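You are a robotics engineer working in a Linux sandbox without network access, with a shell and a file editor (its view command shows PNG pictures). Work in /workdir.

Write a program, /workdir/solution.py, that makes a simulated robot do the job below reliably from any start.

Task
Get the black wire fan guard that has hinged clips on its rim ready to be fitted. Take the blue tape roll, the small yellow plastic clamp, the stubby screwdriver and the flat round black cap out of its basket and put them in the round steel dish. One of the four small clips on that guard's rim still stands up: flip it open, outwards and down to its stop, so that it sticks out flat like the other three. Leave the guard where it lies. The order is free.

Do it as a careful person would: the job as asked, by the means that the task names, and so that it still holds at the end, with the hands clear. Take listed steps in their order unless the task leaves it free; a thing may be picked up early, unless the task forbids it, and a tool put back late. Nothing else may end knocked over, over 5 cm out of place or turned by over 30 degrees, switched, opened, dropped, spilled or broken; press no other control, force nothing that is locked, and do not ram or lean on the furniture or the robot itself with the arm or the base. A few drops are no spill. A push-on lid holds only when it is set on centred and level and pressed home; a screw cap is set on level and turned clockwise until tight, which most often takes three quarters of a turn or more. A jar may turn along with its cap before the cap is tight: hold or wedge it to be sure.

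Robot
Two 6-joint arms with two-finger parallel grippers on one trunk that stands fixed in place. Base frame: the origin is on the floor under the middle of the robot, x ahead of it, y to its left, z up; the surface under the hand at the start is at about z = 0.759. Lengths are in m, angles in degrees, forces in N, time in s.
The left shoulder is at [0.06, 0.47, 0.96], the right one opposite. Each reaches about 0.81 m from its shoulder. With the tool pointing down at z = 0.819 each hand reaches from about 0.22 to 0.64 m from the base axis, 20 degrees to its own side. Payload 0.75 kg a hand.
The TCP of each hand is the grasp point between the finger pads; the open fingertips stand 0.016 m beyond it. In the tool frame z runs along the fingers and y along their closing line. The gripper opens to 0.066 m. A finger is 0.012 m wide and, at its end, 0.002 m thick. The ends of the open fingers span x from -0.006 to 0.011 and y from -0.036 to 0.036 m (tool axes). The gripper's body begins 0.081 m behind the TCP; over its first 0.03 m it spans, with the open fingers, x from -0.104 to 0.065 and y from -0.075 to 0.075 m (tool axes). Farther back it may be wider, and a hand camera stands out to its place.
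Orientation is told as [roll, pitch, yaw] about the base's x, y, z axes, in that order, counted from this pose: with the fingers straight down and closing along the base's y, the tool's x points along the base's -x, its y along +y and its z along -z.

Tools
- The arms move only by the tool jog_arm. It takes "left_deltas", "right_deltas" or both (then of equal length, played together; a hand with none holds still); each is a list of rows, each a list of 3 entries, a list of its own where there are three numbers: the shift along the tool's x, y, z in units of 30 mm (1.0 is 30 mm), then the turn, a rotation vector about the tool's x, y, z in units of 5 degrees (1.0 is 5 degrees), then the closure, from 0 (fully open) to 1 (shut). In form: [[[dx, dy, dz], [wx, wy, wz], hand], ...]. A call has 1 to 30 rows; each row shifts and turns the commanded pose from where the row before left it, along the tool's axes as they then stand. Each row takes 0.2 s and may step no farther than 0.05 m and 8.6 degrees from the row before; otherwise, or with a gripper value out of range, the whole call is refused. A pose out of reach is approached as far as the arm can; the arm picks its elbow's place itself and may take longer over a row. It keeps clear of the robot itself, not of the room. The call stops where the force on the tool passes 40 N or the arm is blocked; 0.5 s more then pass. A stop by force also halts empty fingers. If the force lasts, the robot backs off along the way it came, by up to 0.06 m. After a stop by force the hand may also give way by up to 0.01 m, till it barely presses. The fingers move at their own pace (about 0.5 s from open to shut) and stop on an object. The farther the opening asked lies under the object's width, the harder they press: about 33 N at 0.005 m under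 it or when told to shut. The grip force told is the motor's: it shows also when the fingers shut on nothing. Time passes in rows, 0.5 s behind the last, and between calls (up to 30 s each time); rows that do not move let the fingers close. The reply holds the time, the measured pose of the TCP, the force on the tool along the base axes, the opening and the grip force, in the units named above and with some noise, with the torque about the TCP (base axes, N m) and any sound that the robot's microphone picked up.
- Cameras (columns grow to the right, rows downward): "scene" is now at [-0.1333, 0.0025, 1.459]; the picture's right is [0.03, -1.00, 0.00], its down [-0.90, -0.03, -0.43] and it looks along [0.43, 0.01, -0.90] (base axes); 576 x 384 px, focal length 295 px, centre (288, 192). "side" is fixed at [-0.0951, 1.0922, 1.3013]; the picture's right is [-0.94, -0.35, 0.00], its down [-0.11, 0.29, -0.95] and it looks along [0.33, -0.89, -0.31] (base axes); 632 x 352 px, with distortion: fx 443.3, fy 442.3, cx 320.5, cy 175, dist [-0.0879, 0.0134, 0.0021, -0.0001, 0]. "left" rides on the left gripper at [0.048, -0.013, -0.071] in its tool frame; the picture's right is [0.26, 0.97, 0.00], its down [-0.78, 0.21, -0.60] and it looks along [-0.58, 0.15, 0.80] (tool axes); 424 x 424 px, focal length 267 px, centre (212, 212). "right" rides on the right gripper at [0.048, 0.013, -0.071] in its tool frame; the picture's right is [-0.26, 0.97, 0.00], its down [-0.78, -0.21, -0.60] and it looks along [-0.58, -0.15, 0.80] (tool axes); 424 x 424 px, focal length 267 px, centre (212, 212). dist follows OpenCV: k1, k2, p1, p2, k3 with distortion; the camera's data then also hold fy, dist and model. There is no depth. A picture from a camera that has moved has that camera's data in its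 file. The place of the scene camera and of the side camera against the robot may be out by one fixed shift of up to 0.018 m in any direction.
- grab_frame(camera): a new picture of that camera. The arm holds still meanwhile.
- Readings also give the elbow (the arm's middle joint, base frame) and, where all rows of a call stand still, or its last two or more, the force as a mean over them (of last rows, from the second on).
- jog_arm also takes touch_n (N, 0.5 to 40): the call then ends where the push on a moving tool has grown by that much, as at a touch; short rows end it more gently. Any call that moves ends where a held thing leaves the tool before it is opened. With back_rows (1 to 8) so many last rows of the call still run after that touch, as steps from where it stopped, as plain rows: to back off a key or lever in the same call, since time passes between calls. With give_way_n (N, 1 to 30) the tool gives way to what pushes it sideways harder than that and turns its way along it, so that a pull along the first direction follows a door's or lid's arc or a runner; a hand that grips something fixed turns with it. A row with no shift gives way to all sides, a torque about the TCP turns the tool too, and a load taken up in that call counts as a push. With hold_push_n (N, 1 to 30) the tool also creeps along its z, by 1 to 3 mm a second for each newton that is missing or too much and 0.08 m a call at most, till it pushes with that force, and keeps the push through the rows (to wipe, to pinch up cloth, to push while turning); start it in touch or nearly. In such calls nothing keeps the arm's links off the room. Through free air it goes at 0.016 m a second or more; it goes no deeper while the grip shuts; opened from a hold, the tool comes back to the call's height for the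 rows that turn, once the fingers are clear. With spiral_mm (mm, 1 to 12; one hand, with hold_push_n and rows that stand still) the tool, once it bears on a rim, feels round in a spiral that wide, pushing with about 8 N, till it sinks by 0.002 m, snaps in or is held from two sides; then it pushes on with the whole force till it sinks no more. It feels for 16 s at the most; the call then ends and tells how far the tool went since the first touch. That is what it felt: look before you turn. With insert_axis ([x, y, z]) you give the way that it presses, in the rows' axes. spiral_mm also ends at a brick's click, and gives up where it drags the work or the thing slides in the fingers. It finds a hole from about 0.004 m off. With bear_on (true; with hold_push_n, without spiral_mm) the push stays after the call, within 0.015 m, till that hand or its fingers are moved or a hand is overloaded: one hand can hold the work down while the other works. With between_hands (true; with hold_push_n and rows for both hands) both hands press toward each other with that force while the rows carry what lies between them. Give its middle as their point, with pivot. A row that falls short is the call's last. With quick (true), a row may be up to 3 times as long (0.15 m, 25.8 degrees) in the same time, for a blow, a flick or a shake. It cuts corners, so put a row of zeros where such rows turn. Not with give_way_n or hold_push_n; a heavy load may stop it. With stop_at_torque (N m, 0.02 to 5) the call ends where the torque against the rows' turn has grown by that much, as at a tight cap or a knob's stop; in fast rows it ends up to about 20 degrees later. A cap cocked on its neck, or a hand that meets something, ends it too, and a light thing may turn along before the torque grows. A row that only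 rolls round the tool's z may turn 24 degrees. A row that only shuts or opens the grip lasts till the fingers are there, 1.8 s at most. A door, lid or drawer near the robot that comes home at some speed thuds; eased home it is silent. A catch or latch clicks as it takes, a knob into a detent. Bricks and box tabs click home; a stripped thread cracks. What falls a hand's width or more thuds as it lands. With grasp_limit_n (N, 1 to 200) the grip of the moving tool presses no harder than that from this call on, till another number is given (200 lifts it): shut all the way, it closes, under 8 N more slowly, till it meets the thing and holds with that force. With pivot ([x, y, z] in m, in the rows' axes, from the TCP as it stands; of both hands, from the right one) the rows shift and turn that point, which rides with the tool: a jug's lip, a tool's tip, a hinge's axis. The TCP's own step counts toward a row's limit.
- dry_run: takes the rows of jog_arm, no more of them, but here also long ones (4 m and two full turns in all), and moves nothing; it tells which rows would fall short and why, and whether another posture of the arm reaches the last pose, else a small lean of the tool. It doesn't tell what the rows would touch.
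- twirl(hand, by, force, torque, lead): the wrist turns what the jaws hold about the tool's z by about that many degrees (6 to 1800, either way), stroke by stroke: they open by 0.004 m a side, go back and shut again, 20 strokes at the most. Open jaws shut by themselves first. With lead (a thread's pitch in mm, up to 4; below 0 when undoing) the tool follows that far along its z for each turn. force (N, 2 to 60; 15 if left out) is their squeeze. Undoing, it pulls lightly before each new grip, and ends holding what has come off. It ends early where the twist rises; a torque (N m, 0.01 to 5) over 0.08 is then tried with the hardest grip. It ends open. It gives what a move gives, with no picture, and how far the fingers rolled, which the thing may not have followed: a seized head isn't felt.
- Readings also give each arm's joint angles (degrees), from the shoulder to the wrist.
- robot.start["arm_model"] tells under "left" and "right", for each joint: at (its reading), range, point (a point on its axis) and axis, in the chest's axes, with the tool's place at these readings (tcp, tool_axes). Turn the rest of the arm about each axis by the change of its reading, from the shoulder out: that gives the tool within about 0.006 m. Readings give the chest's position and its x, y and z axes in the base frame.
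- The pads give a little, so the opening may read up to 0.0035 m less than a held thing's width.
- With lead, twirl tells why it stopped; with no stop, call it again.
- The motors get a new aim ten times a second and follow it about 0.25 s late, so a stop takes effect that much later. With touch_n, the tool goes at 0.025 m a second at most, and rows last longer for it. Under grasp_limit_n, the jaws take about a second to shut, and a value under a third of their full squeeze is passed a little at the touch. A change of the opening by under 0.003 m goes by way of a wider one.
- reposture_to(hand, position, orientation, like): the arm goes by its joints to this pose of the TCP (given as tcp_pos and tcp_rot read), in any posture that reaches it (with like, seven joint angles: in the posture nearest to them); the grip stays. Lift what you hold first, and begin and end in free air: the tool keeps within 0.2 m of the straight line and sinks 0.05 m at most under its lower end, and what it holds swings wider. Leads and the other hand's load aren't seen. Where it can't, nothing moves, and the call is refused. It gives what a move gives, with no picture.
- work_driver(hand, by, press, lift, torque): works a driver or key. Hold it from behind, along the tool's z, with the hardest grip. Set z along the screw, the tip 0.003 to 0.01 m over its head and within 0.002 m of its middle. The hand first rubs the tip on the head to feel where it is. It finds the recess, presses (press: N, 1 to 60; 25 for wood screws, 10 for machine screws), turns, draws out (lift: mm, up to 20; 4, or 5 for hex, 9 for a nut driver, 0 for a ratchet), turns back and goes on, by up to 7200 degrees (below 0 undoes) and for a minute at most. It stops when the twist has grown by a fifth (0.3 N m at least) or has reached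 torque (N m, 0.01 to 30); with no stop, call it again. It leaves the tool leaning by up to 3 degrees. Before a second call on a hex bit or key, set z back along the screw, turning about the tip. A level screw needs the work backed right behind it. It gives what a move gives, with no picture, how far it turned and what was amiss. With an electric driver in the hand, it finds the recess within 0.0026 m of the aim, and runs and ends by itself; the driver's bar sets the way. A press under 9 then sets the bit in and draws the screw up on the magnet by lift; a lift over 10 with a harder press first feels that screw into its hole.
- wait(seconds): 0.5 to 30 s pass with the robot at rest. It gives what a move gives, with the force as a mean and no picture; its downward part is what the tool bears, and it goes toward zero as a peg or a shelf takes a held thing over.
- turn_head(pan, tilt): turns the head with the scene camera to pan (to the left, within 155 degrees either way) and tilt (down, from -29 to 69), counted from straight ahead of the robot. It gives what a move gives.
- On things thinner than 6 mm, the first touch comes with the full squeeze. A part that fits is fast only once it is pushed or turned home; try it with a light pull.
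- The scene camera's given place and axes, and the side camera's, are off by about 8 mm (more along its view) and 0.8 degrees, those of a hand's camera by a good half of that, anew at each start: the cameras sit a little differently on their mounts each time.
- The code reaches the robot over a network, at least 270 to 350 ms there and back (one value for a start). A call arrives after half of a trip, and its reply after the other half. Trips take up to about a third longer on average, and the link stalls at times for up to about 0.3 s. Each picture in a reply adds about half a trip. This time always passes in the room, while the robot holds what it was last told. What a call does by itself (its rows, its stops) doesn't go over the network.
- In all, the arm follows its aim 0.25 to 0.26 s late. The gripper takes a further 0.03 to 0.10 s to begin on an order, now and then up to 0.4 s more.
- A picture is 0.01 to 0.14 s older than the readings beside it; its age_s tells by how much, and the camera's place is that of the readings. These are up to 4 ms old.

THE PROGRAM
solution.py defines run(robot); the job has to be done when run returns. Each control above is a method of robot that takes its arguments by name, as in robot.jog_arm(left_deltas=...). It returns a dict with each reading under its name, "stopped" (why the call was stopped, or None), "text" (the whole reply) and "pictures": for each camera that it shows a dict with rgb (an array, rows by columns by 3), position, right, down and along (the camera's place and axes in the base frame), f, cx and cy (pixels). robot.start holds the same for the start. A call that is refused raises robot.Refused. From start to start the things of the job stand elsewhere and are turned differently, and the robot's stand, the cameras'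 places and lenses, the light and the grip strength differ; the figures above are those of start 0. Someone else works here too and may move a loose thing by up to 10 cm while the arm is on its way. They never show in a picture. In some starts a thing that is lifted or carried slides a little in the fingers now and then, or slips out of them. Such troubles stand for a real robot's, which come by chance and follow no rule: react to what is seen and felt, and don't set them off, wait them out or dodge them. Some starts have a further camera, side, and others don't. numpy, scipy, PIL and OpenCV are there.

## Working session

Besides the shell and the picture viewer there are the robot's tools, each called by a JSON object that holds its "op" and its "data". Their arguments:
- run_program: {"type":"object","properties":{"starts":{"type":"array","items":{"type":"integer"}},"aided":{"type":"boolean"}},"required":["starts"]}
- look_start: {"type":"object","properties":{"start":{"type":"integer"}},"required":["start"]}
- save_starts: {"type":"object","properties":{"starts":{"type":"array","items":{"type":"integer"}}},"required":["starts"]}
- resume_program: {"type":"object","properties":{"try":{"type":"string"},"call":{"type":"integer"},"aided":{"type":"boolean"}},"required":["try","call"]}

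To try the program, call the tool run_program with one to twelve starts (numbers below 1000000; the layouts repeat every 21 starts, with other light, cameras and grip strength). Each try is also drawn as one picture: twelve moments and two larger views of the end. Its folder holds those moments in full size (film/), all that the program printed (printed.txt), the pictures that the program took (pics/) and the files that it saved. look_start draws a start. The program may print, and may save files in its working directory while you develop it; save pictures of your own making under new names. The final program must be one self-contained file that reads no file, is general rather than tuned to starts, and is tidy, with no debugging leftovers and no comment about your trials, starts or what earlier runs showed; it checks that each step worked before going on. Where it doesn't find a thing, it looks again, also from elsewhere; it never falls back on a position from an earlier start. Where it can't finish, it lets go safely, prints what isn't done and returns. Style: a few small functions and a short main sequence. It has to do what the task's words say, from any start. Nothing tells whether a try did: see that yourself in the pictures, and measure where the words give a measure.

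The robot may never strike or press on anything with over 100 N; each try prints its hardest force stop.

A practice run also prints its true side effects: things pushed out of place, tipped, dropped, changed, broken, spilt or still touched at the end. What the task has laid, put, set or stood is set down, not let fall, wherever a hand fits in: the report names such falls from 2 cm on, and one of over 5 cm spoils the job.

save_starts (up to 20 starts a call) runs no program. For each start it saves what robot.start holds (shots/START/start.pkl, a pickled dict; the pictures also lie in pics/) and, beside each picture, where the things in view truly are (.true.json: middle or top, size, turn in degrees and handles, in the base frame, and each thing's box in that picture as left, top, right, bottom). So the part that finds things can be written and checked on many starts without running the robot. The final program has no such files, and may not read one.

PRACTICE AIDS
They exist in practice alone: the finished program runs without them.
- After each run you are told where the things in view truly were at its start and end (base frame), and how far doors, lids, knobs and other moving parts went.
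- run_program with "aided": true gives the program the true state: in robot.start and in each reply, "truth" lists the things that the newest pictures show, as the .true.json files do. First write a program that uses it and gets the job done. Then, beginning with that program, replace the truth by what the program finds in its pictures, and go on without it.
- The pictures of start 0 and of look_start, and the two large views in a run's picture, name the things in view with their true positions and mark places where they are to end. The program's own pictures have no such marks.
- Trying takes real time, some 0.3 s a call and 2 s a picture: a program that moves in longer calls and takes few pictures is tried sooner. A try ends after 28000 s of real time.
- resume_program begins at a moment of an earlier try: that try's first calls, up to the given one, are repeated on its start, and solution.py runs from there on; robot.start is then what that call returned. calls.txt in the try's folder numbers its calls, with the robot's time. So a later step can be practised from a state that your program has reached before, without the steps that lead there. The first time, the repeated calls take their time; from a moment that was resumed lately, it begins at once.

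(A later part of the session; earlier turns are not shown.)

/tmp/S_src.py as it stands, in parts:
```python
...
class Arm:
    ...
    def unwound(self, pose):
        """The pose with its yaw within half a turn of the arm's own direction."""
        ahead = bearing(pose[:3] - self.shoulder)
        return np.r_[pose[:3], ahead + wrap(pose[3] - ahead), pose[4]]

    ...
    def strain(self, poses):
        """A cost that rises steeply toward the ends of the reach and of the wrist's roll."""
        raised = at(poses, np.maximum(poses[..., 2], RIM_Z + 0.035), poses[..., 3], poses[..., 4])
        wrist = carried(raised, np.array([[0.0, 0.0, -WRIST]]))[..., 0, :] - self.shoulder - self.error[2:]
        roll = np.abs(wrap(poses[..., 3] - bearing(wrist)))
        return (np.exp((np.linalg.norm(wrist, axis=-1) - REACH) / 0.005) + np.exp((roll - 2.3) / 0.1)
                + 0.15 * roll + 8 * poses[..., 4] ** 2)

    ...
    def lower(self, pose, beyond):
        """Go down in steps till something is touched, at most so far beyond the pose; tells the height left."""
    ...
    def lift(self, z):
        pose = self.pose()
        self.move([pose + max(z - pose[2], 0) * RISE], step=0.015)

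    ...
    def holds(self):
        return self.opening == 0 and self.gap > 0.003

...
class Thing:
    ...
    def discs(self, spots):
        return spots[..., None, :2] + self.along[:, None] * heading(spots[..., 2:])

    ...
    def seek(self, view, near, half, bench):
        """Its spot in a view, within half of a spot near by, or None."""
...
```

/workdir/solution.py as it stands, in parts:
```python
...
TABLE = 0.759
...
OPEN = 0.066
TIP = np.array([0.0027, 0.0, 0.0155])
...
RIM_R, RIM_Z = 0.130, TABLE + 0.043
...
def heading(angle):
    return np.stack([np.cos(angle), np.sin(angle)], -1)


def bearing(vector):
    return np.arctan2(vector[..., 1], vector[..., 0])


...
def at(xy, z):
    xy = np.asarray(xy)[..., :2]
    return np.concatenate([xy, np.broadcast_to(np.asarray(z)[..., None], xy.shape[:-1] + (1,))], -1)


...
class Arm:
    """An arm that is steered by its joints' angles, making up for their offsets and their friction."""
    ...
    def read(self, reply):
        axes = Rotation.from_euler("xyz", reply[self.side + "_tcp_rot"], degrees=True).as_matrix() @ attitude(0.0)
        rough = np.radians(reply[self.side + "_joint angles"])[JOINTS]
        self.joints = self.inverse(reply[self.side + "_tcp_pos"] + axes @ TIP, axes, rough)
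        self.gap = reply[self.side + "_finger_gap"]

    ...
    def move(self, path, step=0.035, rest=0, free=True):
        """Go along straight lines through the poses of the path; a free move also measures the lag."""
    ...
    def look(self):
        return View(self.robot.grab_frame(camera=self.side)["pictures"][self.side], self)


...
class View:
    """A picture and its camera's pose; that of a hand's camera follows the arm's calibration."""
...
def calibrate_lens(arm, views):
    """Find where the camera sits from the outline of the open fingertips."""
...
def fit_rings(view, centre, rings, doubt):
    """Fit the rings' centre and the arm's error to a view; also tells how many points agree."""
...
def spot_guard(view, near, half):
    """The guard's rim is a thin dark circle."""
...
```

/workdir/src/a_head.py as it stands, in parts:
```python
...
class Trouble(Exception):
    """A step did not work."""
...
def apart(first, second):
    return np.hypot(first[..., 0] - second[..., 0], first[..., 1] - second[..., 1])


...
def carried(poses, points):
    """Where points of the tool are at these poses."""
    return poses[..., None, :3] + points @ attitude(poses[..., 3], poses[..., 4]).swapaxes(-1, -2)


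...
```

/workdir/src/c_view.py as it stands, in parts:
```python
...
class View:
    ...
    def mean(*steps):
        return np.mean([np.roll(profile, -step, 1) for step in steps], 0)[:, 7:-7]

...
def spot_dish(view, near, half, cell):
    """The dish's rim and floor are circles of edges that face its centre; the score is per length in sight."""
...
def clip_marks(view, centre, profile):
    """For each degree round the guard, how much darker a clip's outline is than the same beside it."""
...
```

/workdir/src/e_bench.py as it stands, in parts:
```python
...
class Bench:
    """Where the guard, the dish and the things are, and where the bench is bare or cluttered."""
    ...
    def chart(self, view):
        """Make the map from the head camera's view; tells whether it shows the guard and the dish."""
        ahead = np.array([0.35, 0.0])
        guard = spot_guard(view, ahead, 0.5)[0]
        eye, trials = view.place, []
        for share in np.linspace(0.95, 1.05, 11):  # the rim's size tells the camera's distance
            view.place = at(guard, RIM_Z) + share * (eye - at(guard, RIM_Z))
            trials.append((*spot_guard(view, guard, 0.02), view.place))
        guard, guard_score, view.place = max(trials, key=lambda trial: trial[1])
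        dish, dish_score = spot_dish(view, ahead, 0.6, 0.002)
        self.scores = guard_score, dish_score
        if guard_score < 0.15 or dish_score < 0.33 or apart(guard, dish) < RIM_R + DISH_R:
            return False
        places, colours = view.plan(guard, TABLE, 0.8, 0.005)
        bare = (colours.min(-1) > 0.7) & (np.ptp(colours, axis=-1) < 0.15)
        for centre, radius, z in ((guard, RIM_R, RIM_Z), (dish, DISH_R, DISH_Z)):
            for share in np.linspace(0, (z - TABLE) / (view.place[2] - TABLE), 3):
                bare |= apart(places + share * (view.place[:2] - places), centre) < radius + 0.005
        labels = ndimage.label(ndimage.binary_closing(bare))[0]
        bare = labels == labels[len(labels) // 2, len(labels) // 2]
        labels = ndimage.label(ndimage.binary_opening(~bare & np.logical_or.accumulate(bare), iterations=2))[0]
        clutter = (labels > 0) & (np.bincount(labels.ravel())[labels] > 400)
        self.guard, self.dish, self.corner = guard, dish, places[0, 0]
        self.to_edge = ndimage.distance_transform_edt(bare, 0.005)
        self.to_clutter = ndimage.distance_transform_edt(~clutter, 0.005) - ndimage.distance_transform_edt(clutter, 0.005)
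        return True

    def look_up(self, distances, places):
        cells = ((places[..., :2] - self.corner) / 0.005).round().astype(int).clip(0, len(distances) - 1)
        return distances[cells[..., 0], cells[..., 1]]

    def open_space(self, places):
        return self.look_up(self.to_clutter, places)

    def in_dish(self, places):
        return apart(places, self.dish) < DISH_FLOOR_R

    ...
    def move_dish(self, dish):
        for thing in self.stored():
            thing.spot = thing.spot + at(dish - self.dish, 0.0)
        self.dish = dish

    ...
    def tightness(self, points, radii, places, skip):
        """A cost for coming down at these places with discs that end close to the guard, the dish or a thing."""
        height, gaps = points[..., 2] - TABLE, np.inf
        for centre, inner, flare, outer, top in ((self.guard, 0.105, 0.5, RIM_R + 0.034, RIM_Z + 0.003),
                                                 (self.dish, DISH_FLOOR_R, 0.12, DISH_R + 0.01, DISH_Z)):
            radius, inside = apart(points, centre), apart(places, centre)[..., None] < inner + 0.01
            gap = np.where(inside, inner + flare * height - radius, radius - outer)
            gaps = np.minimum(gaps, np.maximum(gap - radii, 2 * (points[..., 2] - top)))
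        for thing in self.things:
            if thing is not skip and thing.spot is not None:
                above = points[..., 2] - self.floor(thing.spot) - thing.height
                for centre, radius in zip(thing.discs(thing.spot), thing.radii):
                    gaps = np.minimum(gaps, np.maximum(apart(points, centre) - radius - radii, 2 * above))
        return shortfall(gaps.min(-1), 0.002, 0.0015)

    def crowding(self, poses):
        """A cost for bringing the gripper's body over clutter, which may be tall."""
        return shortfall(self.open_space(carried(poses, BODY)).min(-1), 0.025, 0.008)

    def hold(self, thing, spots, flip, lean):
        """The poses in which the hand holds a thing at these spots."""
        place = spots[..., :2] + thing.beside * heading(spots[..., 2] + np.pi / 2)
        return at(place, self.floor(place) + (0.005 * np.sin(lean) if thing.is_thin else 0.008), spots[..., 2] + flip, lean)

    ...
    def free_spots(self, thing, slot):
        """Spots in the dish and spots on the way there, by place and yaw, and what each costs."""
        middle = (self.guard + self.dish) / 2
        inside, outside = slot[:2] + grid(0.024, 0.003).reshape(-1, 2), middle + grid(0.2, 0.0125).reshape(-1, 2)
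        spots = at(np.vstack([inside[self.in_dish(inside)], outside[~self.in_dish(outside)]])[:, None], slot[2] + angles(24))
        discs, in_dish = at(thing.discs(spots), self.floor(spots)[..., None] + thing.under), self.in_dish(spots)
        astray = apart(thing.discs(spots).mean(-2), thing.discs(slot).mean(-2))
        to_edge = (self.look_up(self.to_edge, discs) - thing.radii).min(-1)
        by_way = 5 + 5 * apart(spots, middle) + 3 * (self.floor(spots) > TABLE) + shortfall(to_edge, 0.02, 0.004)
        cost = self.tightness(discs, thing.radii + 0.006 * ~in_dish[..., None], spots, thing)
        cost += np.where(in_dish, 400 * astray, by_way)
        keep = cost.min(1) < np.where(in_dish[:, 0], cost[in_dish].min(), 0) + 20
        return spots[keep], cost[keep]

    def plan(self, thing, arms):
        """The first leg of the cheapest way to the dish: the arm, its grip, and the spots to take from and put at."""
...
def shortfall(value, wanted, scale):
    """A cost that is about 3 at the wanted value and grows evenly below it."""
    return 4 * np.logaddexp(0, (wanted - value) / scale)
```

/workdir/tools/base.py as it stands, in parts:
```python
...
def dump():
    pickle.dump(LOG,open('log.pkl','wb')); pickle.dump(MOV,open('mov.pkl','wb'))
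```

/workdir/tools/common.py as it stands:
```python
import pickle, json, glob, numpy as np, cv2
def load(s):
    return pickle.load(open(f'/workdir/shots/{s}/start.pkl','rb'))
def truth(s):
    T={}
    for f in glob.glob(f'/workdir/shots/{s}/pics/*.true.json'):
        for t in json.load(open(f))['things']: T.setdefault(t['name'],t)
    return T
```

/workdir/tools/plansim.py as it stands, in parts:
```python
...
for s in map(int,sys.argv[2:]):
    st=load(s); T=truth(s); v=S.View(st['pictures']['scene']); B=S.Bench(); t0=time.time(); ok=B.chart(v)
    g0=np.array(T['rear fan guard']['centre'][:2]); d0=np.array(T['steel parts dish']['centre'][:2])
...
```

View /tmp/a.png

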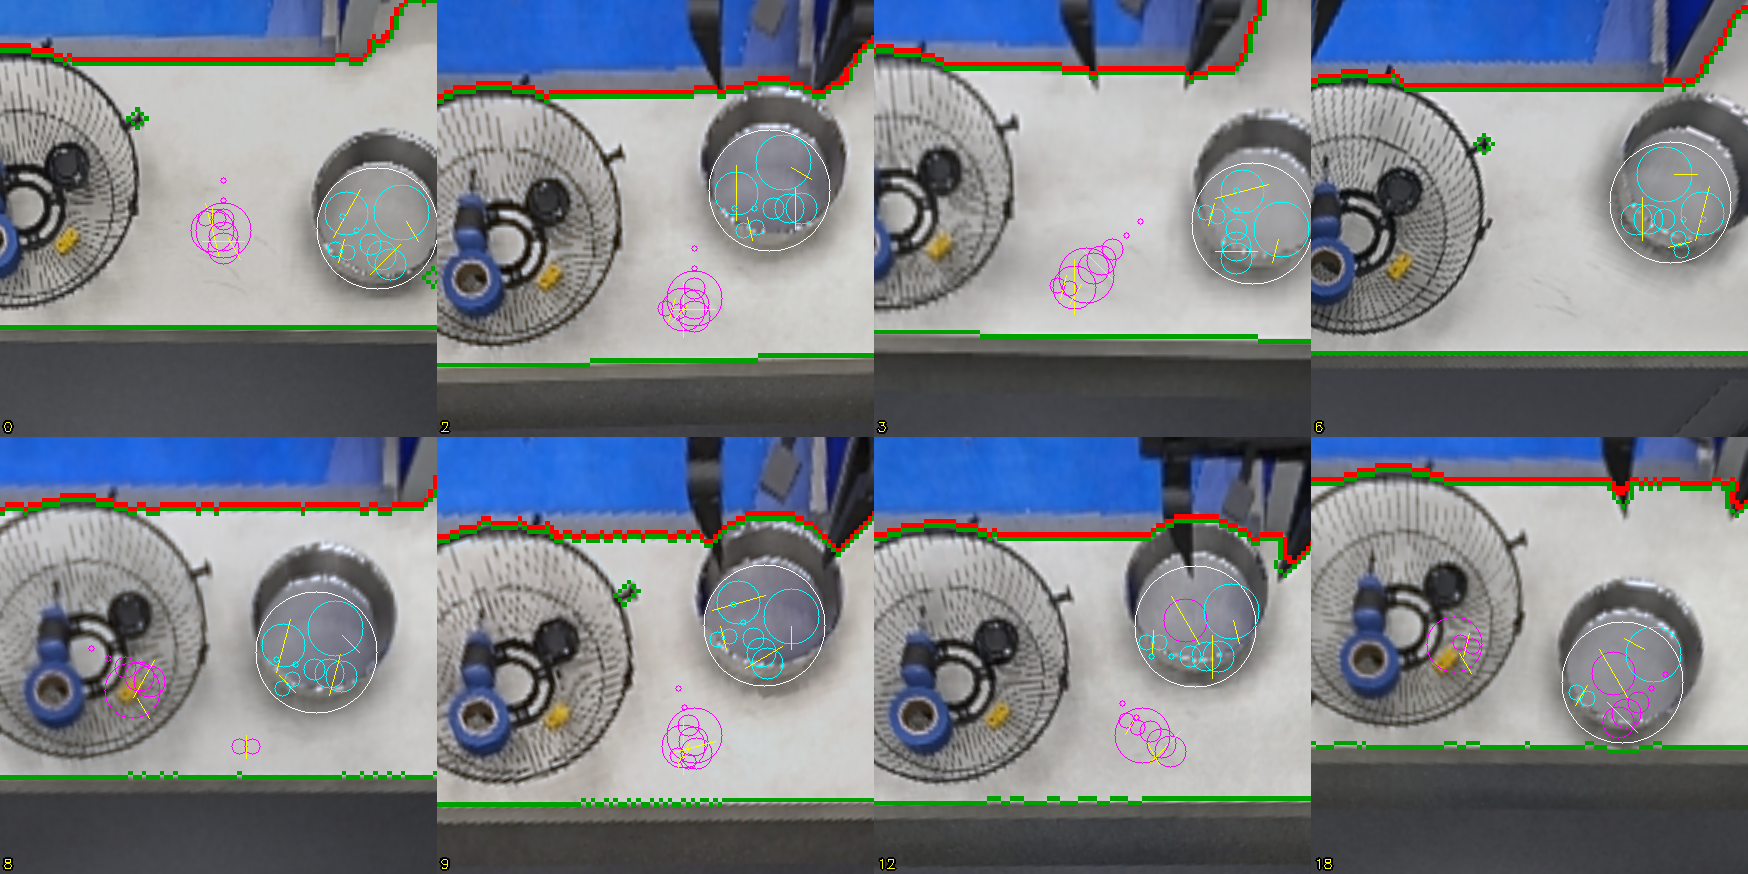

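```bash
cd /workdir; python3 - <<'E'
p='src/e_bench.py'; s=open(p).read()
s=s.replace('''        for centre, radius, z in ((guard, RIM_R, RIM_Z), (dish, DISH_R, DISH_Z)):
            for share in np.linspace(0, (z - TABLE) / (view.place[2] - TABLE), 3):
                bare |= apart(places + share * (view.place[:2] - places), centre) < radius + 0.005
        labels = ndimage.label(ndimage.binary_closing(bare))[0]
''','''        at_rims = places + (RIM_Z - TABLE) / (view.place[2] - TABLE) * (view.place[:2] - places)
        under, behind = ((apart(where, guard) < RIM_R + 0.006) | (apart(where, dish) < DISH_R + 0.006)
                         for where in (places, at_rims))
        nearest = ndimage.distance_transform_edt(behind & ~under, return_indices=True)[1]
        labels = ndimage.label(ndimage.binary_closing((bare | under)[tuple(nearest)]))[0]
''')
s=s.replace("400 * astray","(astray / 0.004) ** 2")
s=s.replace("return shortfall(self.open_space(carried(poses, BODY)).min(-1), 0.025, 0.008)","return shortfall(self.open_space(carried(poses, BODY)).min(-1), 0.022, 0.005)")
s=s.replace('''                    gaps = np.minimum(gaps, np.maximum(apart(points, centre) - radius - radii, 2 * above))
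''','''                    gaps = np.minimum(gaps, np.maximum(apart(points, centre) - radius - radii, 2 * above))
''')
open(p,'w').write(s)
E
cat > src/f_job.py <<'E'
# ---------------------------------------------------------------- the job

def raised(pose, z):
    return np.r_[pose[:2], z, pose[3:]]


def clip_arc(guard, angle, yaw, lean, swings):
    """Poses that lead the fingertips round a clip's hinge; the swings count outward from straight up."""
    swings = np.radians(swings)
    place = guard + (RIM_R + 0.02 * np.sin(swings))[:, None] * heading(angle)
    return at(place, RIM_Z + 0.02 * np.cos(swings) + 0.004 * np.sin(lean), yaw, lean)


def best_mark(marks, near, within):
    """The angle of the strongest mark within so many degrees of an angle, and its strength."""
    degrees = round(np.degrees(near)) + np.arange(-within, within + 1)
    marks = np.nan_to_num(marks[degrees % 360])
    return np.radians(degrees[marks.argmax()]), marks.max()


class Job:
    def __init__(self, robot):
        self.robot, self.bench = robot, Bench()
        self.arms = [Arm(robot, side) for side in ("left", "right")]
        self.clip_is_open, self.clip_failures = False, 0
        self.taken_at = self.last_place = None

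    @property
    def level(self):
        """A height at which the fingertips and what they hold pass over everything in the way."""
        return RIM_Z + (0.024 if self.clip_is_open else 0.05)

    def travel(self, arm, goal):
        """Go to a pose, on a way that bends back from clutter but keeps a load over the bench."""
        start, goal, detours = arm.pose(), arm.unwound(goal), np.arange(6)
        vias = (start + goal) / 2 - np.outer(detours, [0.03, 0, 0, 0, 0])
        paths = np.concatenate([np.linspace(start, vias, 8), np.linspace(vias, goal, 8)])
        cost = arm.strain(paths) + self.bench.crowding(paths)
        cost += arm.holds() * shortfall(self.bench.look_up(self.bench.to_edge, paths), 0.03, 0.01)
        arm.move([vias[np.argmin(cost.mean(0) + 0.15 * detours)], goal])

    def park(self, arm):
        if apart(arm.pose(), arm.home) > 0.04:
            if self.bench.guard is None:
                arm.move([arm.home])
            else:
                self.travel(arm, arm.home)

    def use(self, arm):
        """Get the other arm out of the way and have this one calibrated."""
        for other in self.arms:
            if other is not arm:
                self.park(other)
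        if not arm.calibrated:
            self.calibrate(arm)
        return arm

    def nearest(self, place):
        return self.use(min(self.arms, key=lambda arm: apart(arm.shoulder, place)))

    def overlook(self, arm, target, z, swing=0.0):
        """Look at a place from this height, from as close as the arm gets."""
        yaw, backs = bearing(target[:2] - arm.shoulder[:2]) + swing, 0.3 * (z - RIM_Z) + np.arange(40) * 0.01
        poses = at(target[:2] - backs[:, None] * heading(yaw), z, yaw, 0.0)
        self.travel(arm, poses[np.argmin(arm.strain(poses) + self.bench.crowding(poses) + 20 * backs)])
        return arm.look()

    def calibrate(self, arm):
        guard = self.bench.guard
        far = apart(arm.shoulder, guard) > REACH
        views = [self.overlook(arm, guard, z - 0.04 * far, swing / (1 + far)) for z, swing in ((0.96, -0.5), (0.94, 0.5))]
        calibrate_lens(arm, views)
        seen = max((spot_guard(view, guard, 0.08) for view in views), key=lambda found: found[1])[0]
        error = arm.error + np.r_[0, 0, guard - seen, 0]
        for doubt in (0.03, 0.03):
            error, agree = fit_rings(views, guard, error, [doubt, doubt, 0.05, 0.05, 0.005])
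        if agree < 80:
            raise Trouble(f"the {arm.side} hand's camera does not make out the guard")
        arm.error, arm.calibrated, arm.guard_views = error, True, views

    def survey(self):
        """Find the guard, the dish and every thing anew."""
        bench, stored, dish = self.bench, self.bench.stored(), self.bench.dish
        for arm in self.arms:
            self.park(arm)
            arm.calibrated = False
        for pan, tilt in ((0, 58), (25, 58), (-25, 58), (0, 45)):
            self.robot.turn_head(pan=pan, tilt=tilt)
            if bench.chart(View(self.robot.grab_frame(camera="scene")["pictures"]["scene"])):
                break
        else:
            raise Trouble("the guard and the dish are not in sight")
        for thing in bench.things:
            thing.spot = thing.spot + at(bench.dish - dish, 0.0) if thing in stored else None
        self.inspect_dish()
        self.search()

    def inspect_dish(self):
        """Look into the dish and note where it is and what lies in it."""
        bench = self.bench
        view = self.overlook(self.nearest(bench.dish), bench.dish, 0.9)
        dish, score = spot_dish(view, bench.dish, 0.04, 0.001)
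        if score < 0.2:
            raise Trouble("the dish is not where it was")
        bench.move_dish(dish)
        for thing in bench.things:
            if thing.spot is None or bench.in_dish(thing.spot):
                spot = thing.seek(view, at(dish, 0.0), DISH_FLOOR_R, bench)
                thing.spot = thing.spot if spot is None else spot

    def views_around(self):
        """Views of the basket, then of where a thing was last handled, then of the bench farther out."""
        bench = self.bench
        for view in self.nearest(bench.guard).guard_views:
            yield view, bench.guard
        last = (bench.guard + bench.dish) / 2 if self.last_place is None else self.last_place[:2]
        for target in (last, bench.guard, bench.dish, *(last + [0, side] for side in (0.15, -0.15, 0.35, -0.35))):
            for swing in (0.6, -0.6):
                yield self.overlook(self.nearest(target), target, 0.93, swing), target

    def search(self):
        for view, target in self.views_around():
            for thing in self.bench.things:
                if thing.spot is None:
                    thing.spot = thing.seek(view, at(target, 0.0), 0.16, self.bench)
            if all(thing.spot is not None for thing in self.bench.things):
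                return

    def view_clip(self, arm, angle, yaw, lean):
        """A close view of a clip from along the rim, with the arm's calibration tuned to it."""
        guard = self.bench.guard
        self.travel(arm, at(guard + RIM_R * heading(angle) - (0.015 + 0.05 * lean) * heading(yaw), RIM_Z + 0.055, yaw, lean))
        view = arm.look()
        error, agree = fit_rings([view], guard, arm.error, [0.005, 0.005, 0.01, 0.01, 0.001])
        if agree < 30:
            raise Trouble("the guard's rim is not where it was")
        arm.error = error
        return view

    def open_clip(self):
        """Push the standing clip outward and down with the shut fingers."""
        guard, swings = self.bench.guard, [-45, -20, 5, 30, 55, 80, 100]
        self.clip_failures += 1
        marks = [clip_marks(view, guard, CLIP_UP) for view in self.nearest(guard).guard_views]
        angle = best_mark(np.nan_to_num(marks).mean(0), 0.0, 180)[0]
        choices = [(arm, angle + np.pi / 2 + flip, lean) for arm in self.arms for flip, lean in GRIPS]
        arm, yaw, lean = min(choices, key=lambda choice: choice[0].strain(clip_arc(guard, angle, *choice[1:], swings)).max())
        view = self.view_clip(self.use(arm), angle, yaw, lean)
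        angle, standing = best_mark(clip_marks(view, guard, CLIP_UP), angle, 6)
        if standing > 0.15:
            path = clip_arc(guard, angle, yaw, lean, swings)
            arm.opening = 0.0
            arm.move([raised(path[0], self.level), path[0] + 0.02 * RISE])
            arm.move([path[0] + 0.003 * RISE], step=0.01)
            arm.move(path[1:], step=0.004, free=False)
            arm.lift(self.level)
            arm.opening = OPEN
            view = self.view_clip(arm, angle, yaw, lean)
        standing, flat = (best_mark(clip_marks(view, guard, shape), angle, 3)[1] for shape in (CLIP_UP, CLIP_FLAT))
        if flat < 0.2 or standing > flat / 2:
            raise Trouble("the clip does not lie flat")
        self.clip_is_open = True

    def locate(self, arm, thing, spot, grip):
        """Take a close look at a thing; tells whether it lies about where it was thought to."""
        pose = self.bench.hold(thing, spot, *grip)
        self.travel(arm, raised(pose - 0.03 * pose[4] * np.r_[2 * heading(pose[3]), 0, 0, 0], self.level + 0.004))
        thing.spot, self.last_place = thing.seek(arm.look(), spot, 0.05, self.bench), spot
        if thing.spot is None:
            raise Trouble(f"the {thing.name} is not where it was")
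        return apart(thing.discs(thing.spot), thing.discs(spot)).max() < 0.012

    def take(self, arm, thing, grip):
        self.taken_at = self.bench.hold(thing, thing.spot, *grip)
        arm.opening = min(thing.width + APPROACH, OPEN)
        if arm.lower(self.taken_at, 0.012 * thing.is_thin) > 0.009:
            raise Trouble(f"the fingers do not get down beside the {thing.name}")
        arm.grip(0.0)
        if arm.holds():
            arm.lift(self.level + 0.006 * (not thing.is_thin))
        if not arm.holds():
            raise Trouble(f"the {thing.name} is not in the fingers")

    def put(self, arm, thing, spot, grip):
        bench = self.bench
        self.travel(arm, raised(bench.hold(thing, spot, *grip), self.level + 0.006 * (not thing.is_thin)))
        if bench.in_dish(spot):
            dish, score = spot_dish(arm.look(), bench.dish, 0.02, 0.001)
            if score < 0.15:
                raise Trouble("the dish is not where it was")
            spot = spot + at(dish - bench.dish, 0.0)
            bench.move_dish(dish)
        left = arm.lower(bench.hold(thing, spot, *grip), 0.012)
        if not arm.holds():
            raise Trouble(f"the {thing.name} has slipped out")
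        if left > min(0.012 + 0.008 * thing.failures, 0.03):
            raise Trouble(f"the {thing.name} does not get down")
        self.let_go(arm)
        thing.spot = spot

    def let_go(self, arm):
        arm.grip(arm.gap + LET_GO)
        arm.lift(self.level + 0.004)
        arm.opening = OPEN

    def advance(self, thing):
        """Bring a thing into the dish, or to where the next leg of its way begins."""
        arm, grip, start, goal = self.bench.plan(thing, self.arms)
        try:
            if self.locate(self.use(arm), thing, start, grip):
                self.take(arm, thing, grip)
                self.put(arm, thing, goal, grip)
        except Trouble:
            thing.failures += 1
            self.last_place = arm.pose()
            raise
        if self.bench.in_dish(thing.spot):
            thing.spot = None
            self.inspect_dish()
            if thing.spot is None:
                thing.failures += 1
                raise Trouble(f"the {thing.name} is not to be seen in the dish")

    def free_hands(self):
        """Put back what a hand still holds, and raise the hands."""
        for arm in self.arms:
            if arm.holds():
                arm.lift(self.level + 0.006)
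                self.travel(arm, raised(self.taken_at, self.level + 0.006))
                arm.lower(self.taken_at, 0.012)
            if arm.opening < OPEN or arm.pose()[2] < self.level - 0.01:
                self.let_go(arm)

    def step(self):
        """Do the next piece of work; tells whether there was any."""
        waiting = [thing for thing in self.bench.things
                   if thing.spot is not None and not self.bench.in_dish(thing.spot) and thing.failures < 8]
        if not self.clip_is_open and self.clip_failures < 4:
            self.open_clip()
        elif waiting:
            self.advance(waiting[0])
        else:
            return False
        return True

    def undone(self):
        left = [f"the {thing.name} is not in the dish" for thing in self.bench.things if thing not in self.bench.stored()]
        return left + ["the clip is not open"] * (not self.clip_is_open)


def attempt(robot, *steps):
    """Run steps till one goes wrong; tells whether none did."""
    try:
        for step in steps:
            step()
    except (Trouble, robot.Refused) as trouble:
        print("Trouble:", trouble)
        return False
    return True


def run(robot):
    job = Job(robot)

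    def work():
        for _ in range(30):
            if not job.step():
                return

    for _ in range(14):
        if attempt(robot, job.free_hands, job.survey, work):
            break
    attempt(robot, job.free_hands, lambda: [job.park(arm) for arm in job.arms])
    print("Not done: " + "; ".join(job.undone()) if job.undone() else "Done.")
E
cat > src/dev.py <<'E'


# ---- development only
import pickle as _pk, inspect as _insp, traceback as _tb
NAMES = dict(zip(("stubby screwdriver", "black cap", "tape roll", "yellow clamp"), ('stubby screwdriver', 'base cap', 'insulating tape', 'plain yoke clamp')))
class Rec:
    def __init__(s, robot):
        s._r = robot; s.start = robot.start; s.Refused = robot.Refused; s.log = []; s.last = robot.start; s.truth = {}
        s.f = open('dev.txt', 'w'); s.n = 0; s._t(robot.start)
    def _t(s, r):
        for t in r.get('truth', []): s.truth[t['name']] = dict(t, n=s.n)
    def __getattr__(s, name):
        fn = getattr(s._r, name)
        def call(**kw):
            r = fn(**kw); s.n += 1; s._t(r)
            if name == 'grab_frame':
                B = JOB[0].bench
                s.log.append(dict(n=s.n, pic=r['pictures'], truth=dict(s.truth), extra=EXTRA(), why=[f.function for f in _insp.stack(0)[1:8] if not f.function.startswith(('_', 'wrapped'))],
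                                  guard=B.guard, dish=B.dish, spots={t.name: t.spot for t in B.things}))
            elif 'time_s' in r: s.last = r
            if r.get('stopped'): say('STOPPED', r['stopped'], '|', r['text'][:200].replace('\n', ';'))
            for line in r['text'].split('\n'):
                if 'sound' in line or 'heard' in line: say('SOUND', line)
            return r
        return call
    def save(s):
        _pk.dump(dict(start=s.start, log=s.log), open('log.pkl', 'wb')); s.f.flush()
REC = None; JOB = []
def EXTRA(): return {a.side: dict(error=a.error.copy(), lens=a.lens.copy(), joints=a.joints.copy(), gap=a.gap) for a in JOB[0].arms}
def _fmt(x):
    if isinstance(x, np.ndarray): return np.array2string(x, precision=4, suppress_small=True, max_line_width=200)
    if isinstance(x, (float, np.floating)): return round(float(x), 4)
    if isinstance(x, (tuple, list)): return '(' + ' '.join(str(_fmt(y)) for y in x) + ')'
    return getattr(x, 'name', None) or getattr(x, 'side', None) or (x if isinstance(x, (str, int, bool, np.bool_, dict)) or x is None else '.')
def say(*a): print(f'[{REC.n} {REC.last["time_s"]:.0f}s]', *map(_fmt, a), file=REC.f, flush=True)
def tr(name):
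    t = REC.truth.get(NAMES.get(name, name), {}); return {k: t[k] for k in ('centre', 'yaw', 'tilt', 'now', 'n') if k in t}
def _hook(owner, name, after):
    fn = owner[name] if isinstance(owner, dict) else getattr(owner, name)
    def wrapped(*a, **k):
        r = fn(*a, **k); after(r, *a, **k); return r
    owner.__setitem__(name, wrapped) if isinstance(owner, dict) else setattr(owner, name, wrapped)
_hook(Job, '__init__', lambda r, s, robot: JOB.append(s))
def _mv(r, s, path, **k):
    e = s.pose() - s.unwound(path[-1]); say('      mv', s.side[0], path[-1].round(3), 'err', (e[:3] * 1e3).round(1), np.degrees(e[3:]).round(1), 'gap', s.gap, 'F', REC.last[s.side + '_ft_force'], 'elb', int(np.degrees(s.joints[2])))
_hook(Arm, 'move', _mv)
_hook(Arm, 'lower', lambda r, s, *a: say('   lower', s, round(r * 1e3, 1)))
_hook(Arm, 'grip', lambda r, s, o: say('   grip', s, o, s.gap))
_hook(Thing, 'seek', lambda r, s, v, near, half, b: say('  seek', s, near, half, '->', r, s.score, tr(s.name)))
_hook(Bench, 'plan', lambda r, s, t, arms: say('PLAN', t, r, s.debug))
_hook(Bench, 'chart', lambda r, s, v: say('CHART', r, s.scores, s.guard, s.dish, tr('rear fan guard'), tr('steel parts dish')))
_hook(Job, 'calibrate', lambda r, s, a: say('CAL', a, a.lens + TIP, np.degrees(a.error[:2]), a.error[2:]))
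_hook(Job, 'open_clip', lambda r, s: say('CLIP', tr('left front guard clip'), tr('rear fan guard')))
_hook(globals(), 'fit_rings', lambda r, v, c, b, d: say('  rings', r[1], (r[0] - b) * 1e3))
_hook(globals(), 'best_mark', lambda r, *a: say('  mark', np.degrees(r[0]), r[1]))
_hook(globals(), 'spot_dish', lambda r, v, near, *a: say('  dish', r, (r[0] - near) * 1e3, tr('steel parts dish')))
_print = print
def print(*a, **k):
    _print(*a, **k)
    if 'file' not in k: say('PRINT', *map(str, a))
_run = run
def run(robot):
    global REC
    REC = Rec(robot)
    try: _run(REC)
    finally: REC.save()
E
cat > build.sh <<'E'
#!/bin/bash
cd /workdir; cat src/[a-z]_*.py > solution.py; [ "$1" = final ] || cat src/dev.py >> solution.py; python3 -c "import ast;ast.parse(open('solution.py').read())"; wc -l solution.py
E
chmod +x build.sh; ./build.sh; export OMP_NUM_THREADS=1; python3 tools/plansim.py plan 2 9 12 18 11 5 13 33 | cut -c1-150
```

```text
984 solution.py
2 True [0.59 0.45] [0.41 0.18] [ 0.461 -0.11 ] [ 2. 10.] [11.  0.] 0.4
    ck cap l lean 0.0 yaw [-90. -90.] [ 0.343 -0.005] cost [0.2 9.3 0.3] gap 17.8 body 0.153 elbow [70, 51] 0.3
    ck cap r lean 0.2 yaw [60. 90.] dish cost [0.3 3.  2.2] gap 5.9 body 0.025 elbow [79, 62] 0.3
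     clamp l lean 0.0 yaw [ -45. -106.] [0.343 0.007] cost [0.  8.8 0.2] gap 15.1 body 0.15 elbow [89, 57] 0.3
     clamp r lean 0.2 yaw [ 74. 119.] dish cost [0.4 2.7 1.1] gap 5.0 body 0.041 elbow [75, 71] 0.4
    driver l lean 0.2 yaw [0. 0.] [ 0.343 -0.018] cost [0.4 7.5 0.5] gap 16.4 body 0.145 elbow [103, 56] 0.4
    driver r lean 0.0 yaw [ 0. 90.] dish cost [0.2 1.1 0.4] gap 5.5 body 0.036 elbow [67, 71] 0.4
    e roll l lean 0.0 yaw [ -45. -135.] [ 0.355 -0.018] cost [ 0.  24.1  0.3] gap 20.1 body 0.145 elbow [105, 54] 0.2
    e roll r lean 0.4 yaw [60.  0.] dish cost [ 1.3 17.  11.5] gap 0.7 body 0.01 elbow [93, 71] 0.2
9 True [0.57 0.41] [0.41 0.18] [ 0.471 -0.093] [-6.  0.] [ 7. -5.] 0.4
    ck cap l lean 0.0 yaw [-90. -90.] [ 0.338 -0.009] cost [ 0.3 11.1  0.2] gap 11.2 body 0.139 elbow [70, 53] 0.2
    ck cap r lean 0.2 yaw [60. 90.] dish cost [0.3 4.5 3.7] gap 5.9 body 0.021 elbow [77, 56] 0.2
     clamp l lean 0.0 yaw [ -45. -121.] [ 0.325 -0.009] cost [0.  8.9 0.2] gap 24.7 body 0.145 elbow [89, 56] 0.3
     clamp r lean 0.2 yaw [ 59. 119.] dish cost [0.3 2.7 1.1] gap 5.0 body 0.04 elbow [79, 66] 0.5
    driver l lean 0.2 yaw [  0. -60.] [ 0.338 -0.034] cost [0.4 9.1 0.3] gap 12.7 body 0.117 elbow [103, 62] 0.4
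    driver r lean 0.0 yaw [-60.  90.] dish cost [0.4 2.6 1.9] gap 5.5 body 0.025 elbow [70, 66] 0.4
    e roll l lean 0.0 yaw [ -45. -105.] [ 0.338 -0.022] cost [ 0.  30.8  0.2] gap 17.0 body 0.165 elbow [105, 55] 0.3
    e roll r lean 0.0 yaw [ 60. 165.] dish cost [ 0.  24.9 22.6] gap 3.6 body -0.005 elbow [64, 54] 0.3
12 True [0.56 0.48] [0.41 0.23] [ 0.48  -0.035] [ 0. 20.] [-6. -1.] 0.5
    ck cap l lean 0.0 yaw [-90. -45.] [0.354 0.029] cost [0.2 9.6 0.1] gap 18.9 body 0.082 elbow [81, 58] 0.4
    ck cap r lean 0.4 yaw [30. 90.] dish cost [1.4 2.6 2.4] gap 6.2 body 0.032 elbow [80, 58] 0.3
     clamp l lean 0.0 yaw [ -45. -121.] [0.367 0.054] cost [0.  8.  0.2] gap 20.5 body 0.106 elbow [99, 64] 0.3
     clamp r lean 0.2 yaw [ 59. 134.] dish cost [0.4 2.  1.9] gap 7.2 body 0.04 elbow [57, 50] 0.3
    driver l lean 0.2 yaw [ 0. 30.] [0.342 0.029] cost [ 0.4 12.6  0.6] gap 19.3 body 0.112 elbow [110, 61] 0.3
    driver r lean 0.2 yaw [30. 75.] dish cost [0.4 5.9 3.8] gap 2.8 body 0.022 elbow [69, 67] 0.3
    e roll l lean 0.0 yaw [-45. -60.] [0.354 0.042] cost [ 0.  30.9  0. ] gap 17.8 body 0.117 elbow [113, 62] 0.2
    e roll r lean 0.4 yaw [30.  0.] dish cost [ 1.4 23.9 23. ] gap 4.1 body -0.005 elbow [80, 58] 0.2
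18 True [0.44 0.57] [0.41 0.13] [ 0.358 -0.114] [  0. -20.] [-6.  0.] 0.4
    ck cap l lean 0.0 yaw [-90. -60.] [0.418 0.05 ] cost [ 0.4 13.3  0.1] gap 9.8 body 0.04 elbow [55, 62] 0.2
    ck cap r lean 0.4 yaw [45. 45.] dish cost [2.2 1.5 1.3] gap 6.2 body 0.096 elbow [48, 102] 0.2
     clamp l lean 0.2 yaw [-45. -76.] dish cost [0.3 8.6 4.8] gap 3.1 body 0.137 elbow [90, 45] 0.3
    driver l lean 0.0 yaw [ 0. 45.] [0.381 0.05 ] cost [ 0.4 14.4  0.3] gap 17.1 body 0.05 elbow [85, 72] 0.3
    driver r lean 0.4 yaw [45. 90.] dish cost [1.3 4.5 2.3] gap 4.0 body 0.132 elbow [57, 111] 0.4
    e roll l lean 0.0 yaw [-45. -60.] [0.394 0.05 ] cost [ 0.  60.9  0. ] gap 15.0 body 0.085 elbow [96, 69] 0.3
    e roll r lean 0.4 yaw [ 60. -45.] dish cost [ 1.3 51.2  1.6] gap -8.8 body 0.075 elbow [56, 82] 0.3
11 True [0.66 0.47] [0.41 0.18] [ 0.458 -0.091] [10.  4.] [ 4. -3.] 0.4
    ck cap l lean 0.0 yaw [-90. -90.] [ 0.346 -0.003] cost [0.2 8.5 0.1] gap 12.1 body 0.15 elbow [70, 56] 0.2
    ck cap r lean 0.2 yaw [60. 90.] dish cost [0.3 2.1 1.2] gap 5.9 body 0.03 elbow [78, 60] 0.3
     clamp l lean 0.0 yaw [ -45. -106.] [ 0.346 -0.003] cost [0.  8.8 0.2] gap 21.2 body 0.15 elbow [88, 56] 0.4
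     clamp r lean 0.2 yaw [ 74. 119.] dish cost [0.4 2.7 1.1] gap 5.0 body 0.041 elbow [77, 70] 0.4
    driver l lean 0.2 yaw [ 0. 15.] [ 0.346 -0.015] cost [0.4 7.7 0.6] gap 14.4 body 0.12 elbow [103, 55] 0.3
    driver r lean 0.0 yaw [15. 90.] dish cost [0.3 1.  0.3] gap 5.5 body 0.04 elbow [65, 70] 0.3
    e roll l lean 0.0 yaw [ -45. -105.] [ 0.358 -0.015] cost [ 0.  23.9  0.2] gap 13.8 body 0.16 elbow [105, 55] 0.2
    e roll r lean 0.4 yaw [60. 15.] dish cost [ 1.3 16.9 14.4] gap 2.8 body 0.007 elbow [92, 76] 0.2
5 True [0.69 0.51] [0.36 0.18] [ 0.425 -0.105] [-8.  6.] [-5. -3.] 0.5
    ck cap l lean 0.0 yaw [-90. -75.] [ 0.282 -0.021] cost [0.4 8.4 0. ] gap 29.0 body 0.123 elbow [82, 57] 0.3
    ck cap r lean 0.0 yaw [60. 90.] dish cost [0.  2.7 2.1] gap 9.2 body 0.025 elbow [76, 64] 0.3
     clamp l lean 0.0 yaw [ -45. -106.] [ 0.307 -0.008] cost [0.  7.8 0.1] gap 19.2 body 0.12 elbow [98, 58] 0.4
     clamp r lean 0.2 yaw [ 74. 104.] dish cost [0.4 1.9 1.8] gap 7.2 body 0.036 elbow [83, 85] 0.4
    driver l lean 0.0 yaw [ 0. 15.] [ 0.282 -0.021] cost [0.4 8.8 0.2] gap 21.2 body 0.095 elbow [104, 58] 0.4
    driver r lean 0.0 yaw [15. 90.] dish cost [0.1 2.8 1.4] gap 3.8 body 0.027 elbow [76, 83] 0.4
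    e roll l lean 0.0 yaw [-45. -90.] [ 0.307 -0.021] cost [ 0.  22.2  0.1] gap 16.3 body 0.138 elbow [114, 57] 0.2
    e roll r lean 0.0 yaw [ 60. 150.] dish cost [ 0.  16.6 14.2] gap 2.8 body 0.005 elbow [71, 77] 0.2
13 True [0.56 0.55] [0.36 0.23] [ 0.429 -0.068] [14. -8.] [-11.   0.] 0.4
    ck cap l lean 0.0 yaw [-90. -90.] [0.316 0.023] cost [0.4 7.5 0.1] gap 18.4 body 0.14 elbow [93, 76] 0.3
    ck cap r lean 0.2 yaw [60. 90.] dish cost [0.3 1.5 1.3] gap 6.2 body 0.029 elbow [71, 64] 0.3
     clamp l lean 0.0 yaw [-45. -76.] [0.353 0.023] cost [0.  7.2 0. ] gap 20.6 body 0.075 elbow [107, 69] 0.4
     clamp r lean 0.2 yaw [104. 104.] dish cost [0.5 1.3 1.2] gap 7.2 body 0.054 elbow [60, 76] 0.4
    driver l lean 0.0 yaw [ 0. 15.] [0.316 0.011] cost [0.3 6.7 0.2] gap 26.3 body 0.092 elbow [112, 72] 0.3
    driver r lean 0.0 yaw [15. 90.] dish cost [0.1 0.8 0.2] gap 6.1 body 0.043 elbow [58, 74] 0.4
    e roll l lean 0.0 yaw [-45. -60.] [0.316 0.011] cost [ 0.  20.2  0. ] gap 24.4 body 0.115 elbow [122, 71] 0.3
    e roll r lean 0.4 yaw [45.  0.] dish cost [ 1.3 13.3 10.9] gap 2.8 body 0.011 elbow [90, 85] 0.3
33 True [0.7 0.4] [0.41 0.23] [ 0.48  -0.035] [ 0. -4.] [-2. -3.] 0.4
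    ck cap l lean 0.0 yaw [-90. -60.] [0.344 0.017] cost [0.2 9.3 0. ] gap 30.2 body 0.114 elbow [81, 64] 0.2
    ck cap r lean 0.4 yaw [60. 90.] dish cost [1.3 2.3 2.1] gap 6.2 body 0.035 elbow [82, 58] 0.2
     clamp l lean 0.0 yaw [ -45. -121.] [0.369 0.029] cost [0.  8.1 0.2] gap 21.1 body 0.105 elbow [99, 64] 0.4
     clamp r lean 0.2 yaw [ 59. 134.] dish cost [0.3 2.1 2. ] gap 7.2 body 0.04 elbow [57, 49] 0.4
    driver l lean 0.2 yaw [ 0. 30.] [0.344 0.004] cost [0.4 9.3 0.6] gap 20.2 body 0.113 elbow [110, 61] 0.3
    driver r lean 0.0 yaw [30. 90.] dish cost [0.2 2.9 1.6] gap 3.6 body 0.03 elbow [52, 47] 0.4
    e roll l lean 0.0 yaw [-45. -60.] [0.356 0.017] cost [ 0.  24.6  0. ] gap 20.1 body 0.12 elbow [113, 61] 0.3
    e roll r lean 0.4 yaw [30.  0.] dish cost [ 1.4 17.7 15.2] gap 2.7 body 0.005 elbow [80, 56] 0.2
```

{"op": "run_program", "data": {"starts": [0], "aided": true}}

```text
start 0: the program ran to its end; ended at 866 s after 441 calls; force stops 0; side effects: none; picture: runs/007_start0/film.png
truly, at the start (base frame, m): base cap middle [0.4, 0.18, 0.768], turned -90.0 degrees; steel parts dish middle [0.338, -0.155, 0.78], turned -89.0 degrees; plain yoke clamp middle [0.32, 0.18, 0.767], turned -45.0 degrees; insulating tape middle [0.31, 0.26, 0.773], turned -90.0 degrees; stubby screwdriver middle [0.39, 0.26, 0.779], turned 0.0 degrees; left front guard clip middle [0.327, 0.099, 0.815], turned to 0.0 degrees (shut 0.0, open 90.0); right back guard clip middle [0.418, 0.361, 0.797], turned to 90.0 degrees (shut 0.0, open 90.0); left back guard clip middle [0.25, 0.322, 0.797], turned to 90.0 degrees (shut 0.0, open 90.0); right front guard clip middle [0.499, 0.195, 0.797], turned to 90.0 degrees (shut 0.0, open 90.0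); rear fan guard middle [0.36, 0.23, 0.784], turned 0.0 degrees; meter switch middle [0.616, -0.31, 0.782], turned to 0.0 degrees (shut 0.0, open 90.0)
truly, at the end (base frame, m): base cap middle [0.358, -0.12, 0.777], turned -84.0 degrees; steel parts dish middle [0.341, -0.153, 0.78], turned -88.0 degrees; plain yoke clamp middle [0.316, -0.116, 0.776], turned -63.0 degrees; insulating tape middle [0.356, -0.174, 0.787], turned -106.0 degrees; stubby screwdriver middle [0.326, -0.139, 0.791], turned 46.0 degrees; left front guard clip middle [0.287, 0.108, 0.815], turned to 0.0 degrees (shut 0.0, open 90.0); left back guard clip middle [0.264, 0.342, 0.797], turned to 90.0 degrees (shut 0.0, open 90.0); right back guard clip middle [0.436, 0.341, 0.797], turned to 90.0 degrees (shut 0.0, open 90.0); rear fan guard middle [0.35, 0.228, 0.784], turned -13.0 degrees; fan propeller middle [0.582, -0.601, 0.778], turned -90.0 degrees
truly, parts that move: left front guard clip turns from 0 (shut) to 90 (open) degrees: 0 at the start, 0 to 0 on the way, 0 at the end; right back guard clip turns from 0 (shut) to 90 (open) degrees: 90 at the start, 90 to 90 on the way, 90 at the end; left back guard clip turns from 0 (shut) to 90 (open) degrees: 90 at the start, 90 to 90 on the way, 90 at the end; right front guard clip turns from 0 (shut) to 90 (open) degrees: 90 at the start, 90 to 90 on the way, 90 at the end; meter switch turns from 0 (shut) to 90 (open) degrees: 0 at the start, 0 to 0 on the way, 0 at the end
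Trouble: the clip does not lie flat
Trouble: the clip does not lie flat
Trouble: the clip does not lie flat
Trouble: the clip does not lie flat
Trouble: the black cap does not get down
Trouble: the yellow clamp does not get down
Trouble: the tape roll does not get down
Trouble: the tape roll is not to be seen in the dish
Not done: the clip is not open
```

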